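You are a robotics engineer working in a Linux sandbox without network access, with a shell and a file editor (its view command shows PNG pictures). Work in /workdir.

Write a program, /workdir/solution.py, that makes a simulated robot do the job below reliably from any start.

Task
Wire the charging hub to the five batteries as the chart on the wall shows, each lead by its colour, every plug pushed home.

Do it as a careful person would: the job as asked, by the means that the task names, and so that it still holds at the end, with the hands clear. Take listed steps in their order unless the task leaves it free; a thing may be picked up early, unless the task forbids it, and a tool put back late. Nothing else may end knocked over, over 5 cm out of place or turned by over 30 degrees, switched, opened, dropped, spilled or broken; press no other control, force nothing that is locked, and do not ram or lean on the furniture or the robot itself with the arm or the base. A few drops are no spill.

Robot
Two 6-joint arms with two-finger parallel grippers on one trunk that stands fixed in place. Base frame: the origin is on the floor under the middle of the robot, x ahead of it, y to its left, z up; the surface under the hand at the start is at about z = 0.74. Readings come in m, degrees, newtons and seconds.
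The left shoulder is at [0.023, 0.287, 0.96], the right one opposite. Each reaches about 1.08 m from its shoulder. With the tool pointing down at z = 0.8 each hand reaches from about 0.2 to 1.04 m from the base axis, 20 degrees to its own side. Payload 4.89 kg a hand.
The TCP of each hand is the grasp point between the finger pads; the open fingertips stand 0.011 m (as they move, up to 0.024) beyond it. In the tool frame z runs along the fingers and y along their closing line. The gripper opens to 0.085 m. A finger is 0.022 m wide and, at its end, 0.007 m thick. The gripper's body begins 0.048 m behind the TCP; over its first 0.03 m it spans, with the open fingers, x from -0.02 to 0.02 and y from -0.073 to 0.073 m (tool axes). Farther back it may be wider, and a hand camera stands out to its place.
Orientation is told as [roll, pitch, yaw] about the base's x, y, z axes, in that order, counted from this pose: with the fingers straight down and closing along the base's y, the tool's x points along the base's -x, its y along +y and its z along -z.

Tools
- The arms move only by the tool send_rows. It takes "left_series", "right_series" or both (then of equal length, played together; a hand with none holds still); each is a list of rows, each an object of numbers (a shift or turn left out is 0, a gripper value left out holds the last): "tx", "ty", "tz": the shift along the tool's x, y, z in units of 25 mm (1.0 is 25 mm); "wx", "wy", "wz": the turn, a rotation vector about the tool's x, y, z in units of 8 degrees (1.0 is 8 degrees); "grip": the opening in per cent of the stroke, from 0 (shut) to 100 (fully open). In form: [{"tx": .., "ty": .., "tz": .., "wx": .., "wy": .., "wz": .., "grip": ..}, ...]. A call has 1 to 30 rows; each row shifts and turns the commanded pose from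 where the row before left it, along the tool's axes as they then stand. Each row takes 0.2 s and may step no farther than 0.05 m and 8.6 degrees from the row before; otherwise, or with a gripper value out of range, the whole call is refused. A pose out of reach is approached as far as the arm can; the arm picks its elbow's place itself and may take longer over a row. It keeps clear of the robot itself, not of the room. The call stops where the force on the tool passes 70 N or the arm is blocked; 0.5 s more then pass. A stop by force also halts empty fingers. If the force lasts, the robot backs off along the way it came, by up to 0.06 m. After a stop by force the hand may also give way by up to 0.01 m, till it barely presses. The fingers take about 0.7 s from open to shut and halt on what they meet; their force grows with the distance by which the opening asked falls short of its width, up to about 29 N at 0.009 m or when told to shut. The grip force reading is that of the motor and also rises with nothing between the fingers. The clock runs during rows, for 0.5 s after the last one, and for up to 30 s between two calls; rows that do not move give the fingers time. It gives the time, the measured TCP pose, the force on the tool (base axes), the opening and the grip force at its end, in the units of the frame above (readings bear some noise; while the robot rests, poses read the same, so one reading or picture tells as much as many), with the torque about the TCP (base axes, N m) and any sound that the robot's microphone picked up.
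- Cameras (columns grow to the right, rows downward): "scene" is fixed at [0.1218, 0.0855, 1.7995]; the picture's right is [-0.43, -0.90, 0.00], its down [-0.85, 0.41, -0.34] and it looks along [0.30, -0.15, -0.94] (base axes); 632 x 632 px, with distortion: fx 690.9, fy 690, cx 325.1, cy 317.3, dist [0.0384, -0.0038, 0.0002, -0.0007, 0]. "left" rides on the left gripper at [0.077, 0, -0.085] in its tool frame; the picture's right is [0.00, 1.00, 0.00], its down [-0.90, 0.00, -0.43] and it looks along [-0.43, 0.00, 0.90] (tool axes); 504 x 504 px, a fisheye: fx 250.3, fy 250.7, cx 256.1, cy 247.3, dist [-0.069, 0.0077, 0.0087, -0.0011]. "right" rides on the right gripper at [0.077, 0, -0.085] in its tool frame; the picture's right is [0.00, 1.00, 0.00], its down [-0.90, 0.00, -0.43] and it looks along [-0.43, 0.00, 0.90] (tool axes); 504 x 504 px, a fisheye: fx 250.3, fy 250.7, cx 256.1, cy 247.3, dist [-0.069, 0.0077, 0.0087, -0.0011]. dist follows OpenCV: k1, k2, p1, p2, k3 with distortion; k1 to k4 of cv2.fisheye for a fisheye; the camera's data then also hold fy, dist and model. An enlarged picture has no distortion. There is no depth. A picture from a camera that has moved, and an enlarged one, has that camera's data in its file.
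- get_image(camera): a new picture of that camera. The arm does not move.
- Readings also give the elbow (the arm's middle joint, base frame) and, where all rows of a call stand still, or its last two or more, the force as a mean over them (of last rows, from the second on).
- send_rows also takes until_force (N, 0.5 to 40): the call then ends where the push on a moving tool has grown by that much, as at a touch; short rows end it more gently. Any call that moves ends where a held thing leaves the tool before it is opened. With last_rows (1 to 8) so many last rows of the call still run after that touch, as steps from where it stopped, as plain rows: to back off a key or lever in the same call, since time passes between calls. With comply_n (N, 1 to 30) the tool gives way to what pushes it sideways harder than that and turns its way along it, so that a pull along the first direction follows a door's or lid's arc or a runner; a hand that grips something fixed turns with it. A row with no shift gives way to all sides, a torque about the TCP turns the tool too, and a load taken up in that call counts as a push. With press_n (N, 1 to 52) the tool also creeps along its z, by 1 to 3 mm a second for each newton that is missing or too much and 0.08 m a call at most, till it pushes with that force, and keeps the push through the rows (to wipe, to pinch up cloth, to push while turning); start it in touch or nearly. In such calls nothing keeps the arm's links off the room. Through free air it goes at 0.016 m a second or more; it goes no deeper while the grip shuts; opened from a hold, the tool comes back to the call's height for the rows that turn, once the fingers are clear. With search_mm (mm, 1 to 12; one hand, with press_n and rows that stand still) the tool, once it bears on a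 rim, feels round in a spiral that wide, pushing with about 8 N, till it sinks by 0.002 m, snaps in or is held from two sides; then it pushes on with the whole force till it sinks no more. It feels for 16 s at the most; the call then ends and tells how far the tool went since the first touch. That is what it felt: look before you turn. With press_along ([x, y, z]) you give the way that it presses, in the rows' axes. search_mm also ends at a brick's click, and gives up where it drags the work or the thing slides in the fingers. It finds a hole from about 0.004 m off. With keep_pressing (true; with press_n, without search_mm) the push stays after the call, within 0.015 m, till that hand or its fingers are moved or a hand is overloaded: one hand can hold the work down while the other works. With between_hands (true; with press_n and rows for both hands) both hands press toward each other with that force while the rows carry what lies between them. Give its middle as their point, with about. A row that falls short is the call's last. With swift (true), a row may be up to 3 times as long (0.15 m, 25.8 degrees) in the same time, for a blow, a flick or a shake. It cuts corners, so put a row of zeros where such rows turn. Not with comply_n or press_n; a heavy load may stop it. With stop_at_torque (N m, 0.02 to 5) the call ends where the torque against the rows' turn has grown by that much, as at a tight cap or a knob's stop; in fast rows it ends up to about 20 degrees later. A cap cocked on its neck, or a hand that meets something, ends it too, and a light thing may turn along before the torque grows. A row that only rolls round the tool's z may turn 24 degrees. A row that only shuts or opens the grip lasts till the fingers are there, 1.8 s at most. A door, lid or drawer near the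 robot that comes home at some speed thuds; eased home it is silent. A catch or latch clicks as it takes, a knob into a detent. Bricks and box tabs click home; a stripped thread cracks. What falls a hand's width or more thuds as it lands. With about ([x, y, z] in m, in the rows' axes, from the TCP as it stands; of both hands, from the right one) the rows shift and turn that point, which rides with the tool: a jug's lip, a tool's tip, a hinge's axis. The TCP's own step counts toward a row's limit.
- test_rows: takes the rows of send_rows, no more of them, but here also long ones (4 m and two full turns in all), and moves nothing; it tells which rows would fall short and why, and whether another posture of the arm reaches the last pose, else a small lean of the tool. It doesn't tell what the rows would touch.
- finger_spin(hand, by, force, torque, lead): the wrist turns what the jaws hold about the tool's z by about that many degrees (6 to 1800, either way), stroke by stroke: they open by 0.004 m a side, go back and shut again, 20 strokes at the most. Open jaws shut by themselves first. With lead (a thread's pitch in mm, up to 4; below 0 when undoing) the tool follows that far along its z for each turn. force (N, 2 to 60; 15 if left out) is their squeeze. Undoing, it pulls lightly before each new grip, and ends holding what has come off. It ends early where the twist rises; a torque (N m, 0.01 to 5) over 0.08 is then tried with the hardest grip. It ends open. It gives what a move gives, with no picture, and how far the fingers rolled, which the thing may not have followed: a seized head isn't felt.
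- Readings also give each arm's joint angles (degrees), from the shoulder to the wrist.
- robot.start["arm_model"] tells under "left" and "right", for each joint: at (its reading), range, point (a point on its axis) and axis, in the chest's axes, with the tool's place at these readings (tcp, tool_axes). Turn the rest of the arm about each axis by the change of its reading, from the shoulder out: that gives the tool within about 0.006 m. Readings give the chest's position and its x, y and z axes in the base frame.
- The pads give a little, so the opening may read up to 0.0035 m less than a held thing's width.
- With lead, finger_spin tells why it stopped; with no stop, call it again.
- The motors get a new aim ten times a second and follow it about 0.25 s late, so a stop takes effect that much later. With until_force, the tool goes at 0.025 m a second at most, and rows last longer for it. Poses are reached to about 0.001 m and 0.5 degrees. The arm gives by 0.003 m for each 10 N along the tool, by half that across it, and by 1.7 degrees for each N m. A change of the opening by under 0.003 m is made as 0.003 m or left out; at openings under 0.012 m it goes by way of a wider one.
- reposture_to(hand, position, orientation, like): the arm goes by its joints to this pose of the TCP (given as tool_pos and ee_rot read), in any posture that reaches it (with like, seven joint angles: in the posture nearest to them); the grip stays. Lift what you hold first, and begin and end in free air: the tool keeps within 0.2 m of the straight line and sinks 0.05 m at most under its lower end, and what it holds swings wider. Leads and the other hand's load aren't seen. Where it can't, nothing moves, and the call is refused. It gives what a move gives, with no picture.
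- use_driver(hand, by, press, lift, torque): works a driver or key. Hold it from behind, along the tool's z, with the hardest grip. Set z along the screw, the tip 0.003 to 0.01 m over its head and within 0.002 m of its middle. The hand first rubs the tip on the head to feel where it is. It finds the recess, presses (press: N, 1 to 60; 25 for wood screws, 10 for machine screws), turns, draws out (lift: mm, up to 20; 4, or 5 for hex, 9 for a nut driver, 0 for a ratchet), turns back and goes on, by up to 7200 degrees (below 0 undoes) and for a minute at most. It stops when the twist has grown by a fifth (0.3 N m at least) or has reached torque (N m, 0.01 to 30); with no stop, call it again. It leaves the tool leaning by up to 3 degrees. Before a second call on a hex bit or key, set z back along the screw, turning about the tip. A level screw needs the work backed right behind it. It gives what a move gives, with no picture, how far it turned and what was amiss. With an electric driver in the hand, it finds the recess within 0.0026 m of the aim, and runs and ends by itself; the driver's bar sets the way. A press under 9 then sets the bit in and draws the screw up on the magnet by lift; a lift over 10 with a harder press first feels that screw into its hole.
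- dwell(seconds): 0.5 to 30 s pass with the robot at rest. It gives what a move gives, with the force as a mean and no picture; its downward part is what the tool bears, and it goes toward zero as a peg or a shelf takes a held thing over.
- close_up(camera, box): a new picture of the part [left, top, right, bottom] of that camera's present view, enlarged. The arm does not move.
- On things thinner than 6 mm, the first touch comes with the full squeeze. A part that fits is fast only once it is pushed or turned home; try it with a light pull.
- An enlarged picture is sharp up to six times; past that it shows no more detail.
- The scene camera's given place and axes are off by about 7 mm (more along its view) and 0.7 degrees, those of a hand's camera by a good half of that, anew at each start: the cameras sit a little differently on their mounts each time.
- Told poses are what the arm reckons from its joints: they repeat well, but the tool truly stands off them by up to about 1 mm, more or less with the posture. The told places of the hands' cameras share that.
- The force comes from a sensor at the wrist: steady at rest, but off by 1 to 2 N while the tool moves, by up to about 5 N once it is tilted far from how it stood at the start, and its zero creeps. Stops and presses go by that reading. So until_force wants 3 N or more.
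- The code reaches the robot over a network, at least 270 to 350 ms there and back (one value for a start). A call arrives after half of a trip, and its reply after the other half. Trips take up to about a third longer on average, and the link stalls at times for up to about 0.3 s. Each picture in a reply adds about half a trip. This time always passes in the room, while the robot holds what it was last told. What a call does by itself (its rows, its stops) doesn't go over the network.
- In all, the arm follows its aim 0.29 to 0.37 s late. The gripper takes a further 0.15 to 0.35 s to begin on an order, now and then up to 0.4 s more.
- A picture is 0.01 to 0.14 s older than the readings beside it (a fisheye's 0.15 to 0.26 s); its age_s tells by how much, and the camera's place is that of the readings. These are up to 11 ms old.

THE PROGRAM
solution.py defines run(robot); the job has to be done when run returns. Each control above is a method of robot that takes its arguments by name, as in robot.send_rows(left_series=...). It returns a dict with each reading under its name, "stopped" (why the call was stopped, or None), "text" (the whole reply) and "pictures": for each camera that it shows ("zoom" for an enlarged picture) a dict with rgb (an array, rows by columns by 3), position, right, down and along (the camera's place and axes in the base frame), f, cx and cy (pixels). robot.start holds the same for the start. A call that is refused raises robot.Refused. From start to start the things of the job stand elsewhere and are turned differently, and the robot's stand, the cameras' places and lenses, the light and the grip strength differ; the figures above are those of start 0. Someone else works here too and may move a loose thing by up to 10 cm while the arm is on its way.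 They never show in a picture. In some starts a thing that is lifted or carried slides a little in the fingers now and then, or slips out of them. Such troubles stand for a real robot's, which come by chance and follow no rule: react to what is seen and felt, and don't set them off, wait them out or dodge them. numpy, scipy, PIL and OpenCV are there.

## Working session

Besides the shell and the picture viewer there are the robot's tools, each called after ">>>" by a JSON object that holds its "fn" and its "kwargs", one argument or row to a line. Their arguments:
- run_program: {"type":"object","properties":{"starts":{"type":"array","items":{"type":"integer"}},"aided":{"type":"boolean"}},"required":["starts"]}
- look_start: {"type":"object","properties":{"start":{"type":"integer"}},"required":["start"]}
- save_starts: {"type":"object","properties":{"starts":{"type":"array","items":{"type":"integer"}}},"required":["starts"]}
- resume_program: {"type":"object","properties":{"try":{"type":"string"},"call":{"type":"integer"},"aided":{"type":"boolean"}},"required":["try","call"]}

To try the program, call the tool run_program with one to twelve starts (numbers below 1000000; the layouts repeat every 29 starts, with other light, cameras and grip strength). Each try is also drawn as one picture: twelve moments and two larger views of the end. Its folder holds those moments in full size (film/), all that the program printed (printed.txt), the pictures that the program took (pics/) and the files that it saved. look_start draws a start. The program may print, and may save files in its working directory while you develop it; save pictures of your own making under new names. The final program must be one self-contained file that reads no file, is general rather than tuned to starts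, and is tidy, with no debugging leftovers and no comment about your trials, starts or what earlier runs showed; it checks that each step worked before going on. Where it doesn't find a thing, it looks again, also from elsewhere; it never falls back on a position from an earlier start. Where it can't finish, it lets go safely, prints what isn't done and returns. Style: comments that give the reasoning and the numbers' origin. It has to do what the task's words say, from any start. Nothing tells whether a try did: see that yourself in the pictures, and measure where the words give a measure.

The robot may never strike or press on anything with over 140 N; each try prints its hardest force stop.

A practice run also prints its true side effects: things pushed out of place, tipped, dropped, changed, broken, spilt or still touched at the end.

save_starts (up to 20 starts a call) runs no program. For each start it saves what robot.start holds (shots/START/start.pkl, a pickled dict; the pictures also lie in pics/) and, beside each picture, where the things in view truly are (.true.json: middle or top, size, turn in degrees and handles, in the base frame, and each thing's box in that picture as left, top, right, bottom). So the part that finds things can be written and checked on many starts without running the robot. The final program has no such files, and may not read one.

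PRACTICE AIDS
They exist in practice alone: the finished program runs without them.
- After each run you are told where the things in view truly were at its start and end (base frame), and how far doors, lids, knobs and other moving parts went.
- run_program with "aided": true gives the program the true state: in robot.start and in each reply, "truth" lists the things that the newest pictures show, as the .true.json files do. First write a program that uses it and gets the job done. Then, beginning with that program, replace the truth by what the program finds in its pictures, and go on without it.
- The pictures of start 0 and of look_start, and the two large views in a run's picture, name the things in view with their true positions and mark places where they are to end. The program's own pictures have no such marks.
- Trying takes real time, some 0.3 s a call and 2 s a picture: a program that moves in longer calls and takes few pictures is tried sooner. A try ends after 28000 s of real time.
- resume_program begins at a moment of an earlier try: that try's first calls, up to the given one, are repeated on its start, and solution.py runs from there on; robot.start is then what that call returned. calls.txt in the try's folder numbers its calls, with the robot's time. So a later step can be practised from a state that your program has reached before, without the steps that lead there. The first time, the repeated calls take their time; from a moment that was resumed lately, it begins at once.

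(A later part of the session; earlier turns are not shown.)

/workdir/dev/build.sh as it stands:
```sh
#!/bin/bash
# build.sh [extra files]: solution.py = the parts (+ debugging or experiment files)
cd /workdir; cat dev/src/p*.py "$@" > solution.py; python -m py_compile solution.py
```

```bash
cd /workdir; cat dev/src/p1_base.py
```

```text
"""Wire the charging hub to the five batteries as the chart on the wall shows.

The hands first find both rows of ports, which also calibrates their cameras,
and read the chart.  Then the program loops: it looks over the bench, picks the
lead that is best done next and frees its plugs if need be.  Each hand grips one
of them, measures how it sits in the fingers and pushes it home.  At the end a
close look at all ports shows whether a plug has to be pushed in again.

Lengths are in metres, angles in degrees, forces in newtons.  Sizes of hub,
batteries and plugs are measured from enlarged pictures; sizes of the gripper
come from the robot's description.
"""
from collections import Counter, namedtuple
from dataclasses import dataclass, replace
from functools import lru_cache
from itertools import combinations, islice, permutations, product
from operator import itemgetter

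import cv2
import numpy as np
from scipy.optimize import least_squares
from scipy.spatial.transform import Rotation

X, Y, Z = np.eye(3)

# --- The robot ---------------------------------------------------------------
ROW_KEYS = ("tx", "ty", "tz", "wx", "wy", "wz")
ROW_SHIFT, ROW_TURN = 0.025, 8.0    # units of a row
MAX_ROWS = 30
STROKE = 0.0853                     # opening at grip 100
FINGERTIP = 0.024                   # nearly shut fingers end this far beyond the TCP
PAD_HALF_WIDTH, PAD_THICKNESS = 0.011, 0.007
CAMERA_PLACE = np.array([0.077, 0.0, -0.085])
WRIST_DISTANCE = 0.24               # from the TCP back to the wrist's joints
# The nearly shut gripper, as felt by touch: height above the fingertips, how far
# it stands out there beyond a pad's face, and its half width along the tool's x.
GRIPPER_OUTLINE = ((0.0, 0.020, 0.039, 0.051, 0.072, 0.090),
                   (0.007, 0.015, 0.020, 0.032, 0.046, 0.055),
                   (0.011, 0.0145, 0.0145, 0.0145, 0.0175, 0.020))
FINGERS_DOWN = np.diag([-1.0, 1.0, -1.0])

# --- The things --------------------------------------------------------------
BENCH_GUESS = 0.74                  # as told; corrected once the ports are found
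PORT_HEIGHT = 0.036                 # of every port's middle above the bench
WALL_DISTANCE = 0.16                # behind the ports
BENCH_DEPTH = 0.26                  # before them
BODY_LENGTH, BODY_THICKNESS, BODY_ROUNDING = 0.030, 0.009, 0.002    # of both kinds of plug
SLEEVE_LENGTH, SLEEVE_RADII = 0.010, (0.0037, 0.0025)
BLADE_THICKNESS = 0.004
CORD_LENGTH, CORD_RADIUS = 0.5, 0.00175

# A kind of plug, with the station that takes it.  The station is a box (length
# along the row, depth, height); a port is a frame round a hole, each given as
# (width, height), and shades are the grey levels of face, frame and hole.
Kind = namedtuple("Kind", "name hand width blade max_tilt labels pitch box frame hole shades")
WIDE = Kind("wide", "left", 0.017, 0.009, 10.0, "12345", 0.038, (0.220, 0.050, 0.062),
            (0.0143, 0.0070), (0.0130, 0.0057), (45, 100, 25))
SMALL = Kind("small", "right", 0.013, 0.006, 13.0, "ABCDE", 0.056, (0.266, 0.042, 0.084),
             (0.0110, 0.0055), (0.0097, 0.0042), (110, 75, 15))
KINDS = (WIDE, SMALL)

# Colours as log(R/G) + i log(B/G), counted from the bench's own colour, so that
# a camera's exposure and colour cast drop out.  GREY is anything colourless.
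COLOURS = {"red": 0.74 + 0.08j, "orange": 0.49 - 0.42j, "yellow": 0.09 - 0.88j,
           "green": -0.55 - 0.28j, "blue": -0.44 + 0.61j}
GREY = -0.10 + 0.13j

# --- The way of working ------------------------------------------------------
GRIP_PLACE = 0.021      # pads' middle behind the body's front: 6 mm of room at the port
GRIP_PLAY = 0.003       # on either side of a plug before the fingers shut
OVER_CORD = 0.004       # fingertips this high above the bench pass over a cord
TRAVEL_HEIGHT = 0.125   # TCP above the bench: fingertips 17 mm above the batteries
NEAR_FACE = 0.065       # an upright hand can't grip a plug that lies nearer to the ports
HANDS_APART = 0.34      # along y, so that wrists and cameras can't meet at any yaw
TOUCH = 4.0             # the least force that the wrist tells from its noise, and a bit
MAX_TRIES = 24          # steps for one plug: a few ways of freeing it, and second tries


class GiveUp(Exception):
    """Something that the whole job needs could not be found."""


# --- Geometry ----------------------------------------------------------------
def unit(vector):
    return vector / max(np.linalg.norm(vector), 1e-9)


def turned(yaw, tilt=0.0, lean=0.0):
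    """Axes (as columns) that head along yaw, rolled by tilt, nose up by lean."""
    return Rotation.from_euler("ZXY", [yaw, tilt, -lean], degrees=True).as_matrix()


def angles_of(axes, near_yaw=0.0):
    """The inverse of turned(), with the yaw taken within 180 of near_yaw."""
    yaw, tilt, pitch = Rotation.from_matrix(axes).as_euler("ZXY", degrees=True)
    return np.array([near_yaw + (yaw - near_yaw + 180) % 360 - 180, tilt, -pitch])


def heading_of(way):
    return np.degrees(np.arctan2(way[1], way[0]))


def plane_grid(size, resolution):
    """Coordinates of the pixels of a centred picture: to the right, downward."""
    counts = np.round(np.array(size) / resolution / 2).astype(int)
    return np.meshgrid(*(np.arange(-n, n + 1) * resolution for n in counts))


class Pose:
    """A place of the TCP with the tool's yaw, tilt and lean.

    Yaw is where a held plug points, with the camera behind it.  Lean tips the
    top of the tool back toward the camera, tilt tips it to the right.
    """

    def __init__(self, position, angles=(0.0, 0.0, 0.0)):
        self.position = np.array(position, float)
        self.angles = np.array(angles, float)
        self.axes = turned(*self.angles) @ FINGERS_DOWN

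    def shifted(self, shift):
        return Pose(self.position + shift, self.angles)

    def at_height(self, z):
        return self.shifted((z - self.position[2]) * Z)

    def toward(self, other, share):
        return Pose(self.position + share * (other.position - self.position),
                    self.angles + share * (other.angles - self.angles))

    def point(self, local):
        return self.position + np.asarray(local) @ self.axes.T

    def gap(self, other):
        """A distance between poses, with a degree counted as a millimetre."""
        return (np.linalg.norm(self.position - other.position)
                + 0.001 * np.linalg.norm(self.angles - other.angles))


ORIGIN = Pose((0.0, 0.0, 0.0))


def looking_at(target, distance, yaw, slant, tilt=0.0):
    """The pose whose camera sees the target at this slant from straight down.

    The target comes to lie 21 degrees off the tool's z: near the middle of the
    picture, and clear of the fingertips, which begin at 31.
    """
    pose = Pose(target, (yaw, tilt, slant - 21.0))
    sight = np.array([-np.sin(np.radians(21.0)), 0.0, np.cos(np.radians(21.0))])
    return pose.shifted(-pose.axes @ (CAMERA_PLACE + distance * sight))


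# --- Pictures ----------------------------------------------------------------
class View:
    """A picture with its camera, put right by the error of the camera's mount."""

    def __init__(self, picture, mount_error, bench_chroma=0j):
        self.picture, self.rgb, self.bench_chroma = picture, picture["rgb"], bench_chroma
        told = np.array([picture["right"], picture["down"], picture["along"]])
        self.origin = picture["position"] + mount_error[:3] @ told
        self.axes = Rotation.from_rotvec(mount_error[3:]).as_matrix().T @ told
        self.focal = np.array([picture["f"], picture.get("fy", picture["f"])])
        self.centre = np.array([picture["cx"], picture["cy"]])

    def project(self, points):
        local = (np.asarray(points) - self.origin) @ self.axes.T
        across, along = local[..., :2], local[..., 2:]
        if self.picture.get("model") == "fisheye":
            radius = np.maximum(np.linalg.norm(across, axis=-1, keepdims=True), 1e-9)
            angle = np.arctan2(radius, along)
            bent = angle * np.polyval([*self.picture["dist"][::-1], 1.0], angle ** 2)
            return across * bent / radius * self.focal + self.centre
        return across / np.maximum(along, 1e-6) * self.focal + self.centre

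    def pixel_size(self, point):
        return np.linalg.norm(point - self.origin) / self.focal[0]

    def onto_plane(self, point, axis, level):
        """Where the line of sight through a point meets the plane axis . p = level."""
        sight = point - self.origin
        return self.origin + sight * (level - self.origin @ axis) / (sight @ axis)

    def rectify(self, centre, right, down, size, resolution):
        """The picture as if it were painted on a plane and seen square on."""
        a, b = plane_grid(size, resolution)
        pixels = self.project(centre + a[..., None] * right + b[..., None] * down)
        return cv2.remap(self.rgb, pixels.astype(np.float32), None, cv2.INTER_LINEAR)


def chroma(rgb):
    log = np.log(rgb.astype(np.float32) + 8)    # the 8 tames the noise of dark parts
    return log[..., 0] - log[..., 1] + 1j * (log[..., 2] - log[..., 1])


def colour_strengths(rgb, bench_chroma):
    """For each lead colour a picture that is about 1 on it and 0 elsewhere."""
    tint = chroma(rgb) - bench_chroma
    references = np.array(list(COLOURS.values()), np.complex64)[:, None, None]
    nearest = (tint * np.conj(references / abs(references))).real.argmax(0)
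    strength = np.minimum((tint / references).real, ((tint - GREY) / (references - GREY)).real)
    return {colour: np.where(nearest == i, strength[i].clip(0), 0).astype(np.float32)
            for i, colour in enumerate(COLOURS)}


def best_match(scores):
    """The highest score and its place (right, down) from the middle, in pixels."""
    row, column = np.unravel_index(scores.argmax(), scores.shape)
    place = np.array([column, row], float)
    for axis, line, index in ((0, scores[row], column), (1, scores[:, column], row)):
        if 0 < index < len(line) - 1:
            before, peak, after = line[index - 1:index + 2]
            place[axis] += 0.5 * (before - after) / min(before - 2 * peak + after, -1e-9)
    return float(scores[row, column]), place - (np.array(scores.shape[::-1]) - 1) / 2


# --- Arms --------------------------------------------------------------------
class Arm:
    """One arm with its gripper and camera.

    pose is what the arm last reported.  command is where it has been sent,
    which is what rows count from; the two differ while the tool presses.
    """

    def __init__(self, robot, name):
        self.robot, self.name = robot, name
        self.side = 1 if name == "left" else -1
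        self.shoulder = np.add(robot.start["chest position"],
                               robot.start["arm_model"][name]["point"][0])
        self.mount_error = np.zeros(6)
        self.bench_chroma = 0j
        self.shut = False
        self.read(robot.start, 0.0)
        self.command = self.pose
        lens = robot.start["pictures"][name]
        self.lens_axes = np.array([lens["right"], lens["down"], lens["along"]]) @ self.pose.axes

    def read(self, reply, near_yaw):
        turn = Rotation.from_euler("xyz", reply[self.name + "_ee_rot"], degrees=True)
        self.pose = Pose(reply[self.name + "_tool_pos"], angles_of(turn.as_matrix(), near_yaw))
        self.force = np.array(reply[self.name + "_contact_force"])
        self.opening = reply[self.name + "_gripper_width"]
        self.heard_snap = "snap" in reply.get("text", "")

    def follow(self, reply, poses):
        """Take in the reply to rows that led through the poses; true if it got there."""
        start, goal = self.command, poses[-1]
        self.read(reply, poses[len(poses) // 2].angles[0])
        miss, stopped = self.pose.position - goal.position, reply["stopped"]
        arrived = (np.linalg.norm(miss) < 0.008
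                   and max(abs(self.pose.angles - goal.angles)) < 3 and not stopped)
        if stopped and "lies on the row's line" in stopped:     # as after a touch
            nearest = min([start, *poses], key=lambda pose: pose.gap(self.pose))
            line = unit(goal.position - start.position)
            self.command = nearest.shifted(line * (line @ (self.pose.position - nearest.position)))
        elif not stopped and np.linalg.norm(self.force) > max(3, 1000 * np.linalg.norm(miss)):
            self.command = goal     # it presses on something; the arm gives by 0.3 mm a newton
        elif arrived and goal.gap(self.pose) < 0.003:
            # Half of a small miss is the arm's scatter, half an error of this bookkeeping.
            self.command = Pose(goal.position + miss / 2, (goal.angles + self.pose.angles) / 2)
        else:       # stopped, or out of reach: the robot counts on from where the tool is
            self.command = self.pose
        return arrived

    def rows(self, poses):
        rows = []
        for last, pose in zip([self.command, *poses], poses):
            shift = (pose.position - last.position) @ last.axes / ROW_SHIFT
            turn = Rotation.from_matrix(last.axes.T @ pose.axes).as_rotvec(degrees=True) / ROW_TURN
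            rows.append(dict(zip(ROW_KEYS, map(float, (*shift, *turn)))))
        return rows

    def move(self, *path, **options):
        """Go through the poses; true if the arm got to the last one."""
        return move_together({self: path}, **options)

    def shift(self, way, **options):
        return self.move(self.command.shifted(way), **options)

    def relax(self):
        """Stop pressing on whatever the tool touches."""
        if np.linalg.norm(self.force) > TOUCH:
            self.move(self.pose)

    def open(self, opening):
        self.shut = False
        return self.move(self.command, opening=opening)

    def close(self, opening=0.0):
        self.shut = True
        self.move(self.command, opening=opening)

    def holds(self, width):
        """Whether something at least about that wide keeps the shut fingers apart."""
        return self.shut and self.opening > width - 0.0015

    def has_room(self, pose):
        """Whether the wrist stays clear of the robot's shoulder and trunk.

        The limits are those at which test_rows begins to refuse; this is only
        a quick filter, and can_reach has the last word.
        """
        wrist = pose.point([0.0, 0.0, -WRIST_DISTANCE])
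        return 0.278 < np.hypot(*(wrist - self.shoulder)[:2]) < 0.74 and wrist[0] > 0.225

    def can_reach(self, *path):
        rows = self.rows(in_steps({self: path}, 0.15, 30.0)[self])
        reply = self.robot.test_rows(**{self.name + "_series": rows})
        return not any("fall short" in key for key in reply)

    def look(self):
        picture = self.robot.get_image(camera=self.name)["pictures"][self.name]
        return View(picture, self.mount_error, self.bench_chroma)

    def zoom(self, point, radius):
        """An enlarged picture of all that lies within the radius of a point."""
        right, down, along = self.lens_axes @ self.pose.axes.T
        lens = dict(self.robot.start["pictures"][self.name], right=right, down=down,
                    along=along, position=self.pose.point(CAMERA_PLACE))
        view = View(lens, self.mount_error)
        half = np.clip(radius / view.pixel_size(point), 42, 200)    # 42 px: six times
        middle = np.clip(view.project(point), half, view.rgb.shape[0] - half)
        box = [int(v) for v in (*(middle - half), *(middle + half))]
        picture = self.robot.close_up(camera=self.name, box=box)["pictures"]["zoom"]
        return View(picture, self.mount_error, self.bench_chroma)


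def in_steps(paths, step, swing):
    """Each arm's path cut into poses that are a row apart, leg by leg in the same time."""
    steps = {arm: [] for arm in paths}
    for legs in zip(*(zip([arm.command, *path], path) for arm, path in paths.items())):
        count = 1 + int(max(max(np.linalg.norm(goal.position - start.position) / step,
                                np.linalg.norm(goal.angles - start.angles) / swing)
                            for start, goal in legs))
        for arm, (start, goal) in zip(paths, legs):
            steps[arm] += [start.toward(goal, (n + 1) / count) for n in range(count)]
    return steps


def move_together(paths, opening=None, step=0.045, **options):
    """Lead one or both arms through their poses; true if they all got there."""
    steps = in_steps(paths, step, 7.0)
    for first in range(0, max(map(len, steps.values())), MAX_ROWS):
        part = {arm: poses[first:first + MAX_ROWS] for arm, poses in steps.items()}
        series = {arm.name + "_series": arm.rows(poses) for arm, poses in part.items()}
        if opening is not None:
            for rows in series.values():
                rows[0]["grip"] = float(np.clip(100 * opening / STROKE, 0, 100))
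        reply = next(iter(steps)).robot.send_rows(**series, **options)
        if not all([arm.follow(reply, poses) for arm, poses in part.items()]):
            return False
    return True


def gripper_points(opening):
    """Points on the fingers, their links, the camera and the wrist, in the tool's axes."""
    heights = np.linspace(0, GRIPPER_OUTLINE[0][-1], 13)
    across = np.interp(heights, GRIPPER_OUTLINE[0], GRIPPER_OUTLINE[1]) + opening / 2
    along = np.interp(heights, GRIPPER_OUTLINE[0], GRIPPER_OUTLINE[2])
    fingers = [(i * x, j * y, FINGERTIP - h) for h, x, y in zip(heights, along, across)
               for i in (-1, 0, 1) for j in np.linspace(-1, 1, 9)]
    camera = [(x, y, -0.072) for x in (0.055, 0.085, 0.115) for y in (-0.022, 0.0, 0.022)]
    rings = ((0.09, 0.045), (0.12, 0.045), (0.15, 0.05), (WRIST_DISTANCE, 0.09))
    wrist = [(radius * np.cos(phase), radius * np.sin(phase), -back)
             for back, radius in rings for phase in np.radians(range(0, 360, 30))]
    return np.array(fingers + camera + wrist)
```

```bash
cd /workdir; cat dev/src/p3_plugs.py; cat dev/dbg0.py dev/dbg.py; cat dev/mkresume.sh dev/resume_tpl.py
```

```text
# --- Plugs -------------------------------------------------------------------
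@dataclass(frozen=True, eq=False)
class Plug:
    """A plug's pose: the middle of its body's front, and axes ahead, left, up."""
    colour: str
    kind: Kind
    front: np.ndarray
    axes: np.ndarray

    @property
    def key(self):
        return self.colour, self.kind

    @property
    def heading(self):
        return heading_of(self.axes[:, 0])

    @property
    def pitch(self):
        return np.degrees(np.arcsin(self.axes[2, 0]))

    @property
    def roll(self):
        return np.degrees(np.arctan2(self.axes[2, 1], self.axes[2, 2]))

    @property
    def on_its_side(self):
        return abs(self.roll) > 45

    @property
    def middle(self):
        return self.ahead(-BODY_LENGTH / 2)

    @property
    def tip(self):
        return self.ahead(self.kind.blade)

    @property
    def tail(self):
        return self.ahead(-BODY_LENGTH - SLEEVE_LENGTH)

    def ahead(self, distance):
        return self.front + distance * self.axes[:, 0]

    def width_between(self, tilt):
        """The most that its body can measure between pads of this tilt."""
        doubt = 15 if abs(self.roll) > 3 else 0     # a picture tells a roll only roughly
        angles = np.radians(self.roll - tilt + np.linspace(-doubt, doubt, 7))
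        return max(self.kind.width * abs(np.cos(angles)) + BODY_THICKNESS * abs(np.sin(angles)))

    def solids(self):
        return [self.front + points @ self.axes.T for points in plug_solids(self.kind)]

    def lowest(self):
        return min(self.solids()[0][:, 2].min(), self.tip[2] - BLADE_THICKNESS / 2)

    def moved(self, shift=(0.0, 0.0, 0.0), turn=(0.0, 0.0, 0.0)):
        """Shifted along its own axes and turned about its middle."""
        axes = self.axes @ Rotation.from_rotvec(turn, degrees=True).as_matrix()
        front = self.middle + self.axes @ shift + BODY_LENGTH / 2 * axes[:, 0]
        return replace(self, front=front, axes=axes)

    def carried(self, start, end):
        """This plug after a ride with the tool from one pose to another."""
        turn = end.axes @ start.axes.T
        return replace(self, front=end.position + turn @ (self.front - start.position),
                       axes=turn @ self.axes)


@lru_cache(maxsize=None)
def plug_solids(kind):
    """Points on a plug's convex parts: rounded body, sleeve, start of the cord."""
    signs = np.array([(i, j, k) for i in (-1, 1) for j in (-1, 1) for k in (-1, 1)])
    arc = np.array([unit(np.array(v, float)) for v in np.ndindex(3, 3, 3) if max(v) == 2])
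    core = np.array([BODY_LENGTH, kind.width, BODY_THICKNESS]) / 2 - BODY_ROUNDING
    body = (signs[:, None] * (core + BODY_ROUNDING * arc)).reshape(-1, 3) - BODY_LENGTH / 2 * X
    phase = np.linspace(0, 2 * np.pi, 16, endpoint=False)[:, None]
    ring = np.cos(phase) * Y + np.sin(phase) * Z
    tail = BODY_LENGTH + SLEEVE_LENGTH
    sleeve = np.vstack([SLEEVE_RADII[0] * ring - BODY_LENGTH * X,
                        SLEEVE_RADII[1] * ring - tail * X])
    cord = np.vstack([CORD_RADIUS * ring - tail * X, CORD_RADIUS * ring - (tail + 0.02) * X])
    return body, sleeve, cord


def covering(course, places):
    """From 0 to 1, how surely a lead on that course is in the fingers' way at each place."""
    gaps = np.linalg.norm(course[:, :2] - places[..., None, :2], axis=-1).min(-1)
    return np.interp(gaps, (0.02, 0.05), (1, 0))


# A place on a cord: how far it is from the plug, and which way the plug lies.
CordPlace = namedtuple("CordPlace", "length point heading shows")


class TopView:
    """The lead colours on a level plane, seen from above with +x upward.

    Of two views, the first gives the left half and the second the right half.
    From afar cords are blurred and pale; such count too in the range of x that
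    is given as bare, where nothing but the bench lies behind them.
    """

    def __init__(self, views, centre, size, resolution, bare=(0.0, 0.0)):
        self.views, self.centre, self.resolution = views, np.array(centre, float), resolution
        halves = [colour_strengths(view.rectify(self.centre, -Y, -X, size, resolution),
                                   view.bench_chroma) for view in views]
        rows, columns = halves[0]["red"].shape
        self.middle = (np.array([columns, rows]) - 1) / 2
        self.strength = {
            colour: np.hstack([halves[0][colour][:, :columns // 2],
                               halves[-1][colour][:, columns // 2:]]).clip(0, 1)
            for colour in COLOURS}
        # A lead ends at half its own strength.  Grey things reach about 0.3.
        smooth = {colour: cv2.GaussianBlur(strength, (0, 0), 0.6)
                  for colour, strength in self.strength.items()}
        peak = cv2.dilate(np.max(list(smooth.values()), axis=0), np.ones((5, 5)))
        x = self.centre[0] - plane_grid(size, resolution)[1]
        least = np.maximum(0.55 * peak, np.where((bare[0] < x) & (x < bare[1]), 0.12, 0.4))
        self.leads = {colour: (strength > least).astype(np.float32)
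                      for colour, strength in smooth.items()}

    def points(self, pixels):
        offset = (np.asarray(pixels) - self.middle) * self.resolution
        return self.centre - offset[..., :1] * Y - offset[..., 1:] * X

    def pixels(self, points):
        return self.middle - (np.asarray(points) - self.centre)[..., 1::-1] / self.resolution

    def sample(self, picture, points):
        pixels = self.pixels(points).astype(np.float32)
        values = cv2.remap(picture, pixels.reshape(1, -1, 2), None, cv2.INTER_LINEAR)
        return values.reshape(pixels.shape[:-1])

    def shows_at(self, point):
        """Where a point above the plane comes to lie in this picture."""
        view = self.views[0 if point[1] > self.centre[1] else -1]
        return view.onto_plane(point, Z, self.centre[2])

    def cut_out(self, picture, centre, heading, size):
        """A part of the picture, turned so that the heading points to the right."""
        half = np.round(np.array(size) / self.resolution / 2).astype(int)
        sin, cos = np.sin(np.radians(heading)), np.cos(np.radians(heading))
        turn = np.array([[-sin, cos], [-cos, -sin]])
        warp = np.column_stack([turn, self.pixels(centre) - turn @ half])
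        return cv2.warpAffine(picture, warp, tuple(2 * half + 1),
                              flags=cv2.INTER_LINEAR | cv2.WARP_INVERSE_MAP)

    def foreign(self, colour):
        """Where the leads of the other colours are."""
        return np.max([lead for name, lead in self.leads.items() if name != colour], axis=0)

    def thick(self, picture):
        """The parts of a picture of leads that are plugs: all that is over 9 mm wide."""
        width = int(0.0095 / self.resolution)
        return cv2.morphologyEx(picture, cv2.MORPH_OPEN, np.ones((width, width)))

    def crowding(self, plug, other=None):
        """What lies where the fingers must go: (blocked, cord at left, cord at right).

        Fingers can stand on a cord beside the plug, but neither on one that
        comes off its top nor on another plug.  All other leads count, unless the
        colour of one is given.
        """
        size, half_width = (0.05, 0.066), plug.kind.width / 2
        foreign = self.leads[other] if other else self.foreign(plug.colour)
        foreign = self.cut_out(foreign, self.shows_at(plug.ahead(-GRIP_PLACE)), plug.heading, size)
        thick = self.thick(foreign)
        a, b = plane_grid(size, self.resolution)
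        beside = abs(a) < PAD_HALF_WIDTH + 0.002
        under_fingers = beside & (abs(b) < half_width + GRIP_PLAY + PAD_THICKNESS + 0.001)
        cords = [foreign[under_fingers & (side * b < 0)].mean() > 0.025 for side in (1, -1)]
        over = (abs(b) < half_width - 0.0015) & (beside | (any(cords) & (0 < a) & (a < GRIP_PLACE)))
        return foreign[over].mean() > 0.05 or thick[under_fingers].mean() > 0.01, *cords

    @lru_cache(maxsize=16)
    def trace_cord(self, plug):
        """Follow the cord from a plug in steps of 6 mm for as long as it shows."""
        point, heading, places = self.shows_at(plug.tail), plug.heading, []
        turns, reach = np.arange(-32, 33, 4), np.arange(0.003, 0.02, 0.002)[:, None, None]
        for length in np.arange(0.006, CORD_LENGTH, 0.006):
            angles = np.radians(heading + turns)
            ways = -np.column_stack([np.cos(angles), np.sin(angles), 0 * angles])
            seen = self.sample(self.strength[plug.colour], point + reach * ways)
            best = np.argmax(seen.mean(0) - abs(turns) / 400)   # straight on where it is hidden
            point, heading = point + 0.006 * ways[best], heading + turns[best]
            places.append(CordPlace(length, point, heading, seen[:3, best].min() > 0.16))
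            if len(places) > 8 and not any(place.shows for place in places[-9:]):
                break
        while places and not places[-1].shows:
            places.pop()
        return places

    def covered_at(self, plug, others):
        """How near to the plug the lead of the other plugs lies on top of this one.

        Where two cords meet, their colours blend into a third; so the other
        lead counts only where its own trace comes by.
        """
        places = [(0.0, plug.ahead(-back)) for back in np.arange(0.002, 0.04, 0.002)]
        places += [(place.length, place.point + forth * turned(place.heading)[:, 0])
                   for place in self.trace_cord(plug) if not place.shows
                   for forth in (-0.001, 0.001, 0.003)]
        lengths, points = map(np.array, zip(*places))
        course = np.array([other.middle for other in others]
                          + [place.point for other in others for place in self.trace_cord(other)])
        on_top = self.sample(self.leads[others[0].colour], points) * covering(course, points) > 0.5
        return lengths[on_top].min(initial=np.inf)

    def plugs(self, colour):
        """The plugs of this colour, the most plug-like first.

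        A disc of 11 mm nearly fits into a plug's body but not into a cord, so
        only the places that fill half of it need the full pattern.  Gaps that
        other leads' cords cut into the colour are closed first.
        """
        a, b = plane_grid((0.011, 0.011), self.resolution)
        disc = (np.hypot(a, b) <= 0.0055).astype(np.uint8)
        hidden = cv2.dilate(self.foreign(colour), np.ones((3, 3))) > 0
        strength = np.where(hidden, cv2.morphologyEx(self.strength[colour], cv2.MORPH_CLOSE, disc),
                            self.strength[colour])
        filled = cv2.filter2D(strength, -1, disc / disc.sum())
        found = []
        while len(found) < 4 and filled.max() > 0.5:
            peak = cv2.minMaxLoc(filled)[3]
            found.append(self.match_plug(colour, strength, self.points(peak)))
            for place in (peak, self.pixels(found[-1][1].ahead(-0.02))):
                cv2.circle(filled, np.round(place).astype(int), int(0.026 / self.resolution), 0, -1)
        found.sort(key=itemgetter(0), reverse=True)
        return [plug for score, plug in found if score > 0.72]

    def match_plug(self, colour, strength, near):
        """Score and pose of the best fit of body, sleeve and start of cord.

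        The pattern's width suits both kinds, which are told apart later.
        """
        width, half = 0.014, BODY_LENGTH / 2
        a, b = plane_grid((0.064, 0.032), self.resolution)
        half_width = np.select([a > half, a > -half, a > -half - SLEEVE_LENGTH],
                               [-1.0, width / 2, np.mean(SLEEVE_RADII)], CORD_RADIUS)
        pattern = ((half_width - abs(b)) / self.resolution + 0.5).clip(0, 1).astype(np.float32)
        pattern = cv2.GaussianBlur(pattern, (0, 0), 0.0012 / self.resolution)

        def fit(heading):
            part = self.cut_out(strength, near, heading, (0.092, 0.044))
            return *best_match(cv2.matchTemplate(part, pattern, cv2.TM_CCOEFF_NORMED)), heading

        rough = max(map(fit, range(-180, 180, 15)), key=itemgetter(0))[2]
        score, place, heading = max(map(fit, range(rough - 9, rough + 10, 3)), key=itemgetter(0))
        axes = turned(heading)
        middle = near + axes @ [place[0], -place[1], 0] * self.resolution
        across = self.cut_out(strength, middle, heading, (0.016, 0.03))
        seen_width = (across.mean(1) > across.max() / 2).sum() * self.resolution
        kind = WIDE if seen_width > WIDE.width - 0.001 else SMALL
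        return score, Plug(colour, kind, middle + half * axes[:, 0], axes)


def outside_distance(pixels, cloud):
    """How far the pixels lie outside the convex outline of a cloud of pixels."""
    hull = cloud[cv2.convexHull(cloud.astype(np.float32), returnPoints=False).ravel()]
    edges = np.roll(hull, -1, axis=0) - hull
    normals = edges[:, ::-1] * (1, -1) / np.maximum(np.linalg.norm(edges, axis=1), 1e-9)[:, None]
    return (pixels @ normals.T - (hull * normals).sum(1)).max(1)


# How far a plug may be from its guessed pose (ahead, left, up, roll, pitch, yaw),
# and by how much blur and shade may make its outline fatter or thinner.
LYING = np.array([0.004, 0.004, 0.0005, 1.0, 3.0, 5.0, 0.0002])
TUMBLED = np.array([0.008, 0.006, 0.008, 25.0, 12.0, 10.0, 0.0001])
HELD = np.array([0.004, 0.001, 0.001, 8.0, 5.0, 1.0, 0.0004])
SLID = np.array([0.004, 0.001, 0.004, 8.0, 5.0, 1.0, 0.0004])
IN_PORT = np.array([0.002, 0.002, 0.001, 2.0, 3.0, 6.0, 0.0001])


class Outline:
    """The edge of a plug's colour in an enlarged picture, to fit its shape to."""

    def __init__(self, view, guess):
        self.view = view
        strength = colour_strengths(view.rgb, view.bench_chroma)[guess.colour]
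        strength = cv2.GaussianBlur(strength, (0, 0), 1.0)
        inside = np.zeros(strength.shape, np.uint8)
        cv2.fillConvexPoly(inside, self.hull(guess).round().astype(np.int32), 1)
        level = np.percentile(strength[inside > 0], 75) if inside.any() else 0.0
        contours, _ = cv2.findContours((strength > level / 2).astype(np.uint8),
                                       cv2.RETR_EXTERNAL, cv2.CHAIN_APPROX_NONE)
        edge = np.vstack(contours)[::3, 0].astype(float) if level > 0.4 else np.zeros((0, 2))
        self.edge = edge[np.all((edge > 1) & (edge < np.array(strength.shape[::-1]) - 2), axis=1)]

    def hull(self, plug):
        return cv2.convexHull(self.view.project(plug.solids()[0]).astype(np.float32))

    def distances(self, plug, fatness, pixels):
        """How far the pixels lie outside the plug, and the part that is nearest."""
        parts = [outside_distance(pixels, self.view.project(solid)) for solid in plug.solids()]
        scale = self.view.pixel_size(plug.middle)
        return np.min(parts, axis=0) * scale + fatness, np.argmin(parts, axis=0)

    def fit(self, guess, spread, contact=None):
        """The plug that fits best, and the share of its outline that is borne out.

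        One picture tells the distance poorly.  contact helps with that: given a
        plug, it tells how many tolerances that is off what it is known to touch.
        """
        def placed(values):
            steps = values * spread
            # Unbounded, the fatness would let one kind of plug pass for the other.
            return guess.moved(steps[:3], steps[3:6]), np.clip(values[6], -2.5, 2.5) * spread[6]

        def misfit(values, pixels, tolerance):
            plug, fatness = placed(values)
            errors = np.arctan(self.distances(plug, fatness, pixels)[0] / tolerance) * tolerance
            # Neighbouring pixels err alike: they count as 40 readings good to 0.2 mm.
            return np.concatenate([errors / 0.0002 * np.sqrt(40 / len(pixels)), values,
                                   [contact(plug)] if contact else []])

        values = np.zeros(7)
        for tolerance in (min(0.003, spread[0]), 0.0008, 0.0003):
            distance, part = self.distances(*placed(values), self.edge)
            pixels = self.edge[(abs(distance) < 2.5 * tolerance) & (part < 2)]  # the cord may bend
            if len(pixels) < 20:
                return guess, 0.0
            values = least_squares(misfit, values, args=(pixels, tolerance), method="lm",
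                                   xtol=1e-3, ftol=1e-3, max_nfev=120).x
        plug, fatness = placed(values)
        distance, part = self.distances(plug, fatness, self.edge)
        borne_out = 3 * np.sum((abs(distance) < 0.0005) & (part == 0))  # every third pixel is kept
        return plug, borne_out / cv2.arcLength(self.hull(plug), True)


def fit_loose_plug(view, rough, kinds, bench):
    """A loose plug's kind and pose, or None.

    Mostly it lies flat.  But its cord is springy and may turn it on its side or
    hold its tail up; then it still touches the bench somewhere.
    """
    def resting(kind, roll, pitch):
        plug = replace(rough, kind=kind).moved(turn=(0, -pitch, 0)).moved(turn=(roll, 0, 0))
        seen_at = view.onto_plane(plug.middle, Z, plug.middle[2] + bench - plug.lowest())
        return replace(plug, front=plug.front + seen_at - plug.middle)

    def contact(plug):
        return (plug.lowest() - bench) / 0.001

    def best(fits):
        return max(fits, key=itemgetter(1))

    outline = Outline(view, rough)
    plug, share = best(outline.fit(resting(kind, 0, 0), LYING) for kind in kinds)
    if share < 0.8:
        other, other_share = best(
            outline.fit(resting(kind, roll, pitch), TUMBLED, contact)
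            for kind in kinds for roll, pitch in ((90, 0), (0, -15), (50, -15), (-50, -15)))
        if other_share > share + 0.08:      # more freedom always fits a little better
            plug, share = other, other_share
    if abs(plug.roll) > 90:     # both faces are alike
        plug = plug.moved(turn=(180, 0, 0))
    return plug if share > 0.45 else None


# ======================= DEBUG (development only) =======================
import pickle as _pk, time as _time
np.set_printoptions(precision=4,suppress=True,linewidth=220)
_N=[0]; _T0=_time.time(); _TRUTH={}
def keep(tag,view,**kw):
    _N[0]+=1; name=f'v{_N[0]:03d}_{tag}'
    _pk.dump(dict(picture=view.picture,truth=dict(_TRUTH),**kw),open(name+'.pkl','wb'))
    cv2.imwrite(name+'.jpg',view.rgb[...,::-1]); return name
class Spy:
    def __init__(s,robot): s.r=robot; s.start=robot.start; s.Refused=robot.Refused; s.n=0; s.t=0; s.last=None
    def __getattr__(s,name):
        f=getattr(s.r,name)
        def g(**kw):
            r=f(**kw); s.n+=1; s.t=r.get('t',s.t); s.last=r
            if r.get('truth') is not None and name in('get_image','close_up'):
                _TRUTH.clear(); _TRUTH.update({t['name']:t for t in r['truth']})
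            if r.get('stopped') and 'changed by as much' not in r['stopped']: print(f'   [call {s.n} t {s.t}] STOPPED',r['stopped'])
            h=[l for l in r.get('text','').split('\n') if l.startswith('heard')]
            if h: print(f'   [call {s.n} t {s.t}]',h)
            return r
        return g

import sys as _sys
def _fmt(v):
    if isinstance(v,Plug): return f'<{v.colour} {v.kind.name} {np.round(v.middle*1000,1)} a{np.round([v.heading,v.roll,v.pitch],1)}>'
    if isinstance(v,Pose): return f'<{np.round(v.position*1000,1)} {np.round(v.angles,1)}>'
    if isinstance(v,Arm): return v.name
    if isinstance(v,Kind): return v.name
    if isinstance(v,(View,TopView)): return '_'
    if isinstance(v,(tuple,list)): return '('+', '.join(map(_fmt,v))+')'
    if isinstance(v,(float,np.floating)): return f'{v:.4f}'
    return str(v)
_D=[0]; _J=[None]
def _say(*a): print(f'{_J[0].robot.n:4d} {_J[0].robot.t:6.1f} '+'  '*_D[0]+' '.join(map(_fmt,a)),flush=True)
def _trace(cls,name,before=True,extra=None):
    f=getattr(cls,name)
    def g(self,*a,**k):
        if before: _say(name,*a)
        _D[0]+=1
        try: r=f(self,*a,**k)
        finally: _D[0]-=1
        _say(name,'->',r,*(extra(self,a,r) if extra else ())); return r
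    setattr(cls,name,g)
def _true(p):
    t=_TRUTH.get(f'{p.colour} {p.kind.name} plug')
    if not t: return ()
    return ('err',np.round(((p.tip+p.tail)/2-t['centre'])*1000,1),'true yaw',(t['yaw']+270)%360-180,'tilt',t['tilt'],t['foot_top_z'])
_zoom,_look=Arm.zoom,Arm.look
def _z(self,p,r):
    v=_zoom(self,p,r); v.name=keep(_sys._getframe(1).f_code.co_name.strip('<>'),v,err=self.mount_error,chroma=self.bench_chroma,pose=(self.pose.position,self.pose.angles),point=p,bench=_J[0].bench); return v
def _l(self):
    v=_look(self); j=_J[0]; v.name=keep('look_'+self.name,v,err=self.mount_error,chroma=self.bench_chroma,ports={k.name:p for k,p in j.ports.items()},home=[(c,k.name) for c,k in j.plugged],chart={(c,k.name):n for (c,k),n in j.chart.items()}); return v
Arm.zoom,Arm.look=_z,_l
def _draw(view,p,guess,**kw):
    im=view.rgb.copy()
    for q in p.solids()[:2]: cv2.polylines(im,[cv2.convexHull((view.project(q)*16).astype(np.int32))],True,(255,255,255),1,cv2.LINE_AA,4)
    cv2.imwrite(view.name+'.jpg',im[...,::-1])
    d=_pk.load(open(view.name+'.pkl','rb')); d['guess']=(guess.colour,guess.kind.name,guess.front,guess.axes); d.update(kw); _pk.dump(d,open(view.name+'.pkl','wb'))
_fit=Outline.fit; _best=[0]
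def _f(self,guess,spread,contact=None):
    p,s=_fit(self,guess,spread,contact)
    if spread is LYING or spread is TUMBLED: p.__dict__['share']=s
    else:
        _say('fit',self.view.name,p,round(s,2),'moved',np.round((p.front-guess.front)@guess.axes*1000,1),*_true(p)); _draw(self.view,p,guess)
    return p,s
Outline.fit=_f
_fl=fit_loose_plug
def fit_loose_plug(view,rough,kinds,bench):
    p=_fl(view,rough,kinds,bench)
    if p: _say('loose',view.name,p,round(p.__dict__.get('share',0),2),*_true(p))
    else: _say('loose NONE',view.name,rough)
    _draw(view,p or rough,rough,kinds=[k.name for k in kinds]); return p
_fp=find_port
def find_port(view,kind,guess,reach,margin=0.003):
    r=_fp(view,kind,guess,reach,margin)
    if margin<0.003: _say('port',None if r is None else np.round((r-guess)*1000,2))
    return r
_mv=Arm.move
def _m(self,*path,**k):
    r=_mv(self,*path,**k); fr=_sys._getframe(1)
    if fr.f_code.co_name in('shift','relax'): fr=fr.f_back
    who=fr.f_code.co_name
    if who=='open' and fr.f_back.f_code.co_name=='seize': _say('light ->',self.opening,'asked',k['opening'],'force',_J[0].robot.last.get(self.name+'_grip_force'))
    elif who=='close': _say('close ->',self.opening,_J[0].robot.last.get(self.name+'_grip_force'),'z',round((self.pose.position[2]-FINGERTIP-_J[0].bench)*1000,1))
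    elif who in('push_home','plug_in'):
        L=(fr if who=='plug_in' else fr.f_back).f_locals
        if L['held']: _say(' ',k.get('until_force',''),r,'tip',np.round((L['held'].carried(ORIGIN,self.pose).tip-L['port'])*1000,1),np.round(self.pose.angles,1),'F',self.force,self.opening)
    elif not r and 'until_force' not in k: _say('MOVE FAILED',who,self,self.pose,path[-1],self.force)
    elif not r and who in('carry','tow'): _say('FORCE STOP',who,self,self.pose,path[-1],self.force)
    return r
Arm.move=_m
_mt=move_together
def move_together(paths,*a,**k):
    r=_mt(paths,*a,**k)
    if len(paths)==2 and all(a.shut for a in paths): _say('joint',r,*[x for a in paths for x in (a.pose,a.force,a.opening)])
    return r
_cr=Arm.can_reach
def _c(self,*p):
    r=_cr(self,*p)
    if not r: _say('NO REACH',self,p[-1],[v[:150] for k,v in _J[0].robot.last.items() if 'fall short' in k])
    return r
Arm.can_reach=_c
_trace(Job,'next_lead',False)
for _n in('pick_up','put_down','drag_out','tow','plug_in','inspect','move_aside','plug_in_again','hidden_plugs','tip_over'): _trace(Job,_n)
_trace(Job,'touch_down',False,lambda s,a,r:(a[0],a[1]))
_trace(Job,'carry',False,lambda s,a,r:(a[2],))
_trace(Job,'find_ports',False,lambda s,a,r:([p[[0,4]].ravel() for p in s.ports.values()],[x.mount_error for x in s.arms.values()]))
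_trace(Job,'find_chart',False,lambda s,a,r:(''.join(f'{c[0]}{k.labels[n]} ' for (c,k),n in sorted(s.chart.items())),))
_sv=Job.survey
def _s(self,**k):
    r=_sv(self,**k)
    _say('survey',f'v{_N[0]:03d} real {_time.time()-_T0:.0f}',' '.join(f'{p.colour[0]}{p.kind.name[0].upper()}({(p.middle[0]-self.middle[0])*1000:.0f},{p.middle[1]*1000:.0f},{p.heading:.0f})' for p in r),'' if len(r)+len(self.plugged)==10 else 'MISSING')
    return r
Job.survey=_s
_run=run
def run(robot):
    robot=Spy(robot); init=Job.__init__
    def i(self,r): init(self,r); _J[0]=self
    Job.__init__=i
    import io,contextlib
    log=open('log.txt','w'); real=_sys.stdout
    try:
        with contextlib.redirect_stdout(log): _run(robot)
    finally:
        log.close(); T=open('log.txt').read(); j=_J[0]
        print('home',len(j.plugged-j.short.keys()),'steps',sum(j.tries.values()),'drags',T.count('drag_out -> True'),'tows',T.count('tow -> True'),'putdowns',T.count('put_down ->'),'asides',T.count('move_aside -> True'),'snaps',T.count('heard: snap'),'pops',T.count('heard: pop'),'failedmoves',T.count('MOVE FAILED'),'real',round(_time.time()-_T0))
        for l in T.split('\n'):
            if l.startswith('Not done') or l.startswith('Stopped') or 'STOPPED' in l: print(l[:170])
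#!/bin/bash
# mkresume.sh run n start "only list"
sed "s/__ARGS__/('$1',$2,$3)/; s/__ONLY__/'$4'.split()/" /workdir/dev/resume_tpl.py > /workdir/dev/resume.py
/workdir/dev/build.sh dev/dbg0.py dev/dbg.py dev/resume.py

# ---- resume hook
_run2=run
def run(robot):
    import glob
    RUN,N,START=__ARGS__
    dl,dr=[_pk.load(open(glob.glob(f'/workdir/runs/{RUN}/v{n:03d}_look_*.pkl')[0],'rb')) for n in (N-1,N)]
    st=dict(_pk.load(open(f'/workdir/shots/{START}/start.pkl','rb')))
    r=robot.dwell(seconds=0.5); st.update({k:v for k,v in r.items() if k!='pictures'})
    st['pictures']={c:robot.get_image(camera=c)['pictures'][c] for c in('left','right')}
    class R:
        start=st; Refused=robot.Refused
        def __getattr__(s,n): return getattr(robot,n)
    KN={k.name:k for k in KINDS}
    def fp(j):
        j.ports={KN[k]:p for k,p in dl['ports'].items()}; j.middle=np.mean([p[2] for p in j.ports.values()],axis=0); j.bench=j.middle[2]-PORT_HEIGHT
        j.chart={(c,KN[k]):n for (c,k),n in dl['chart'].items()}; j.plugged={(c,KN[k]) for c,k in dl['home']}
        for arm,d in zip(j.arms.values(),(dl,dr)): arm.mount_error=d['err']; arm.bench_chroma=d['chroma']
    Job.find_ports=fp; Job.learn_colours=Job.find_chart=lambda j:None
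    ONLY=__ONLY__
    if ONLY:
        lp=Job.loose_plugs
        def lp2(j):
            l=[p for p in lp(j) if p.colour[0]+p.kind.name[0].upper() in ONLY]
            if not l: raise GiveUp('experiment over')
            return l
        Job.loose_plugs=lp2
    _run2(R())
```

```bash
cd /workdir; dev/build.sh dev/dbg0.py dev/dbg.py; cp -r dev/src dev/src_043; ls runs | tail -5; df -h /workdir | tail -1
```

```text
042_start48
042_start51
042_start52
042_start53
042_start57
/dev/vda        252G  9.0G   73G  12% /
```

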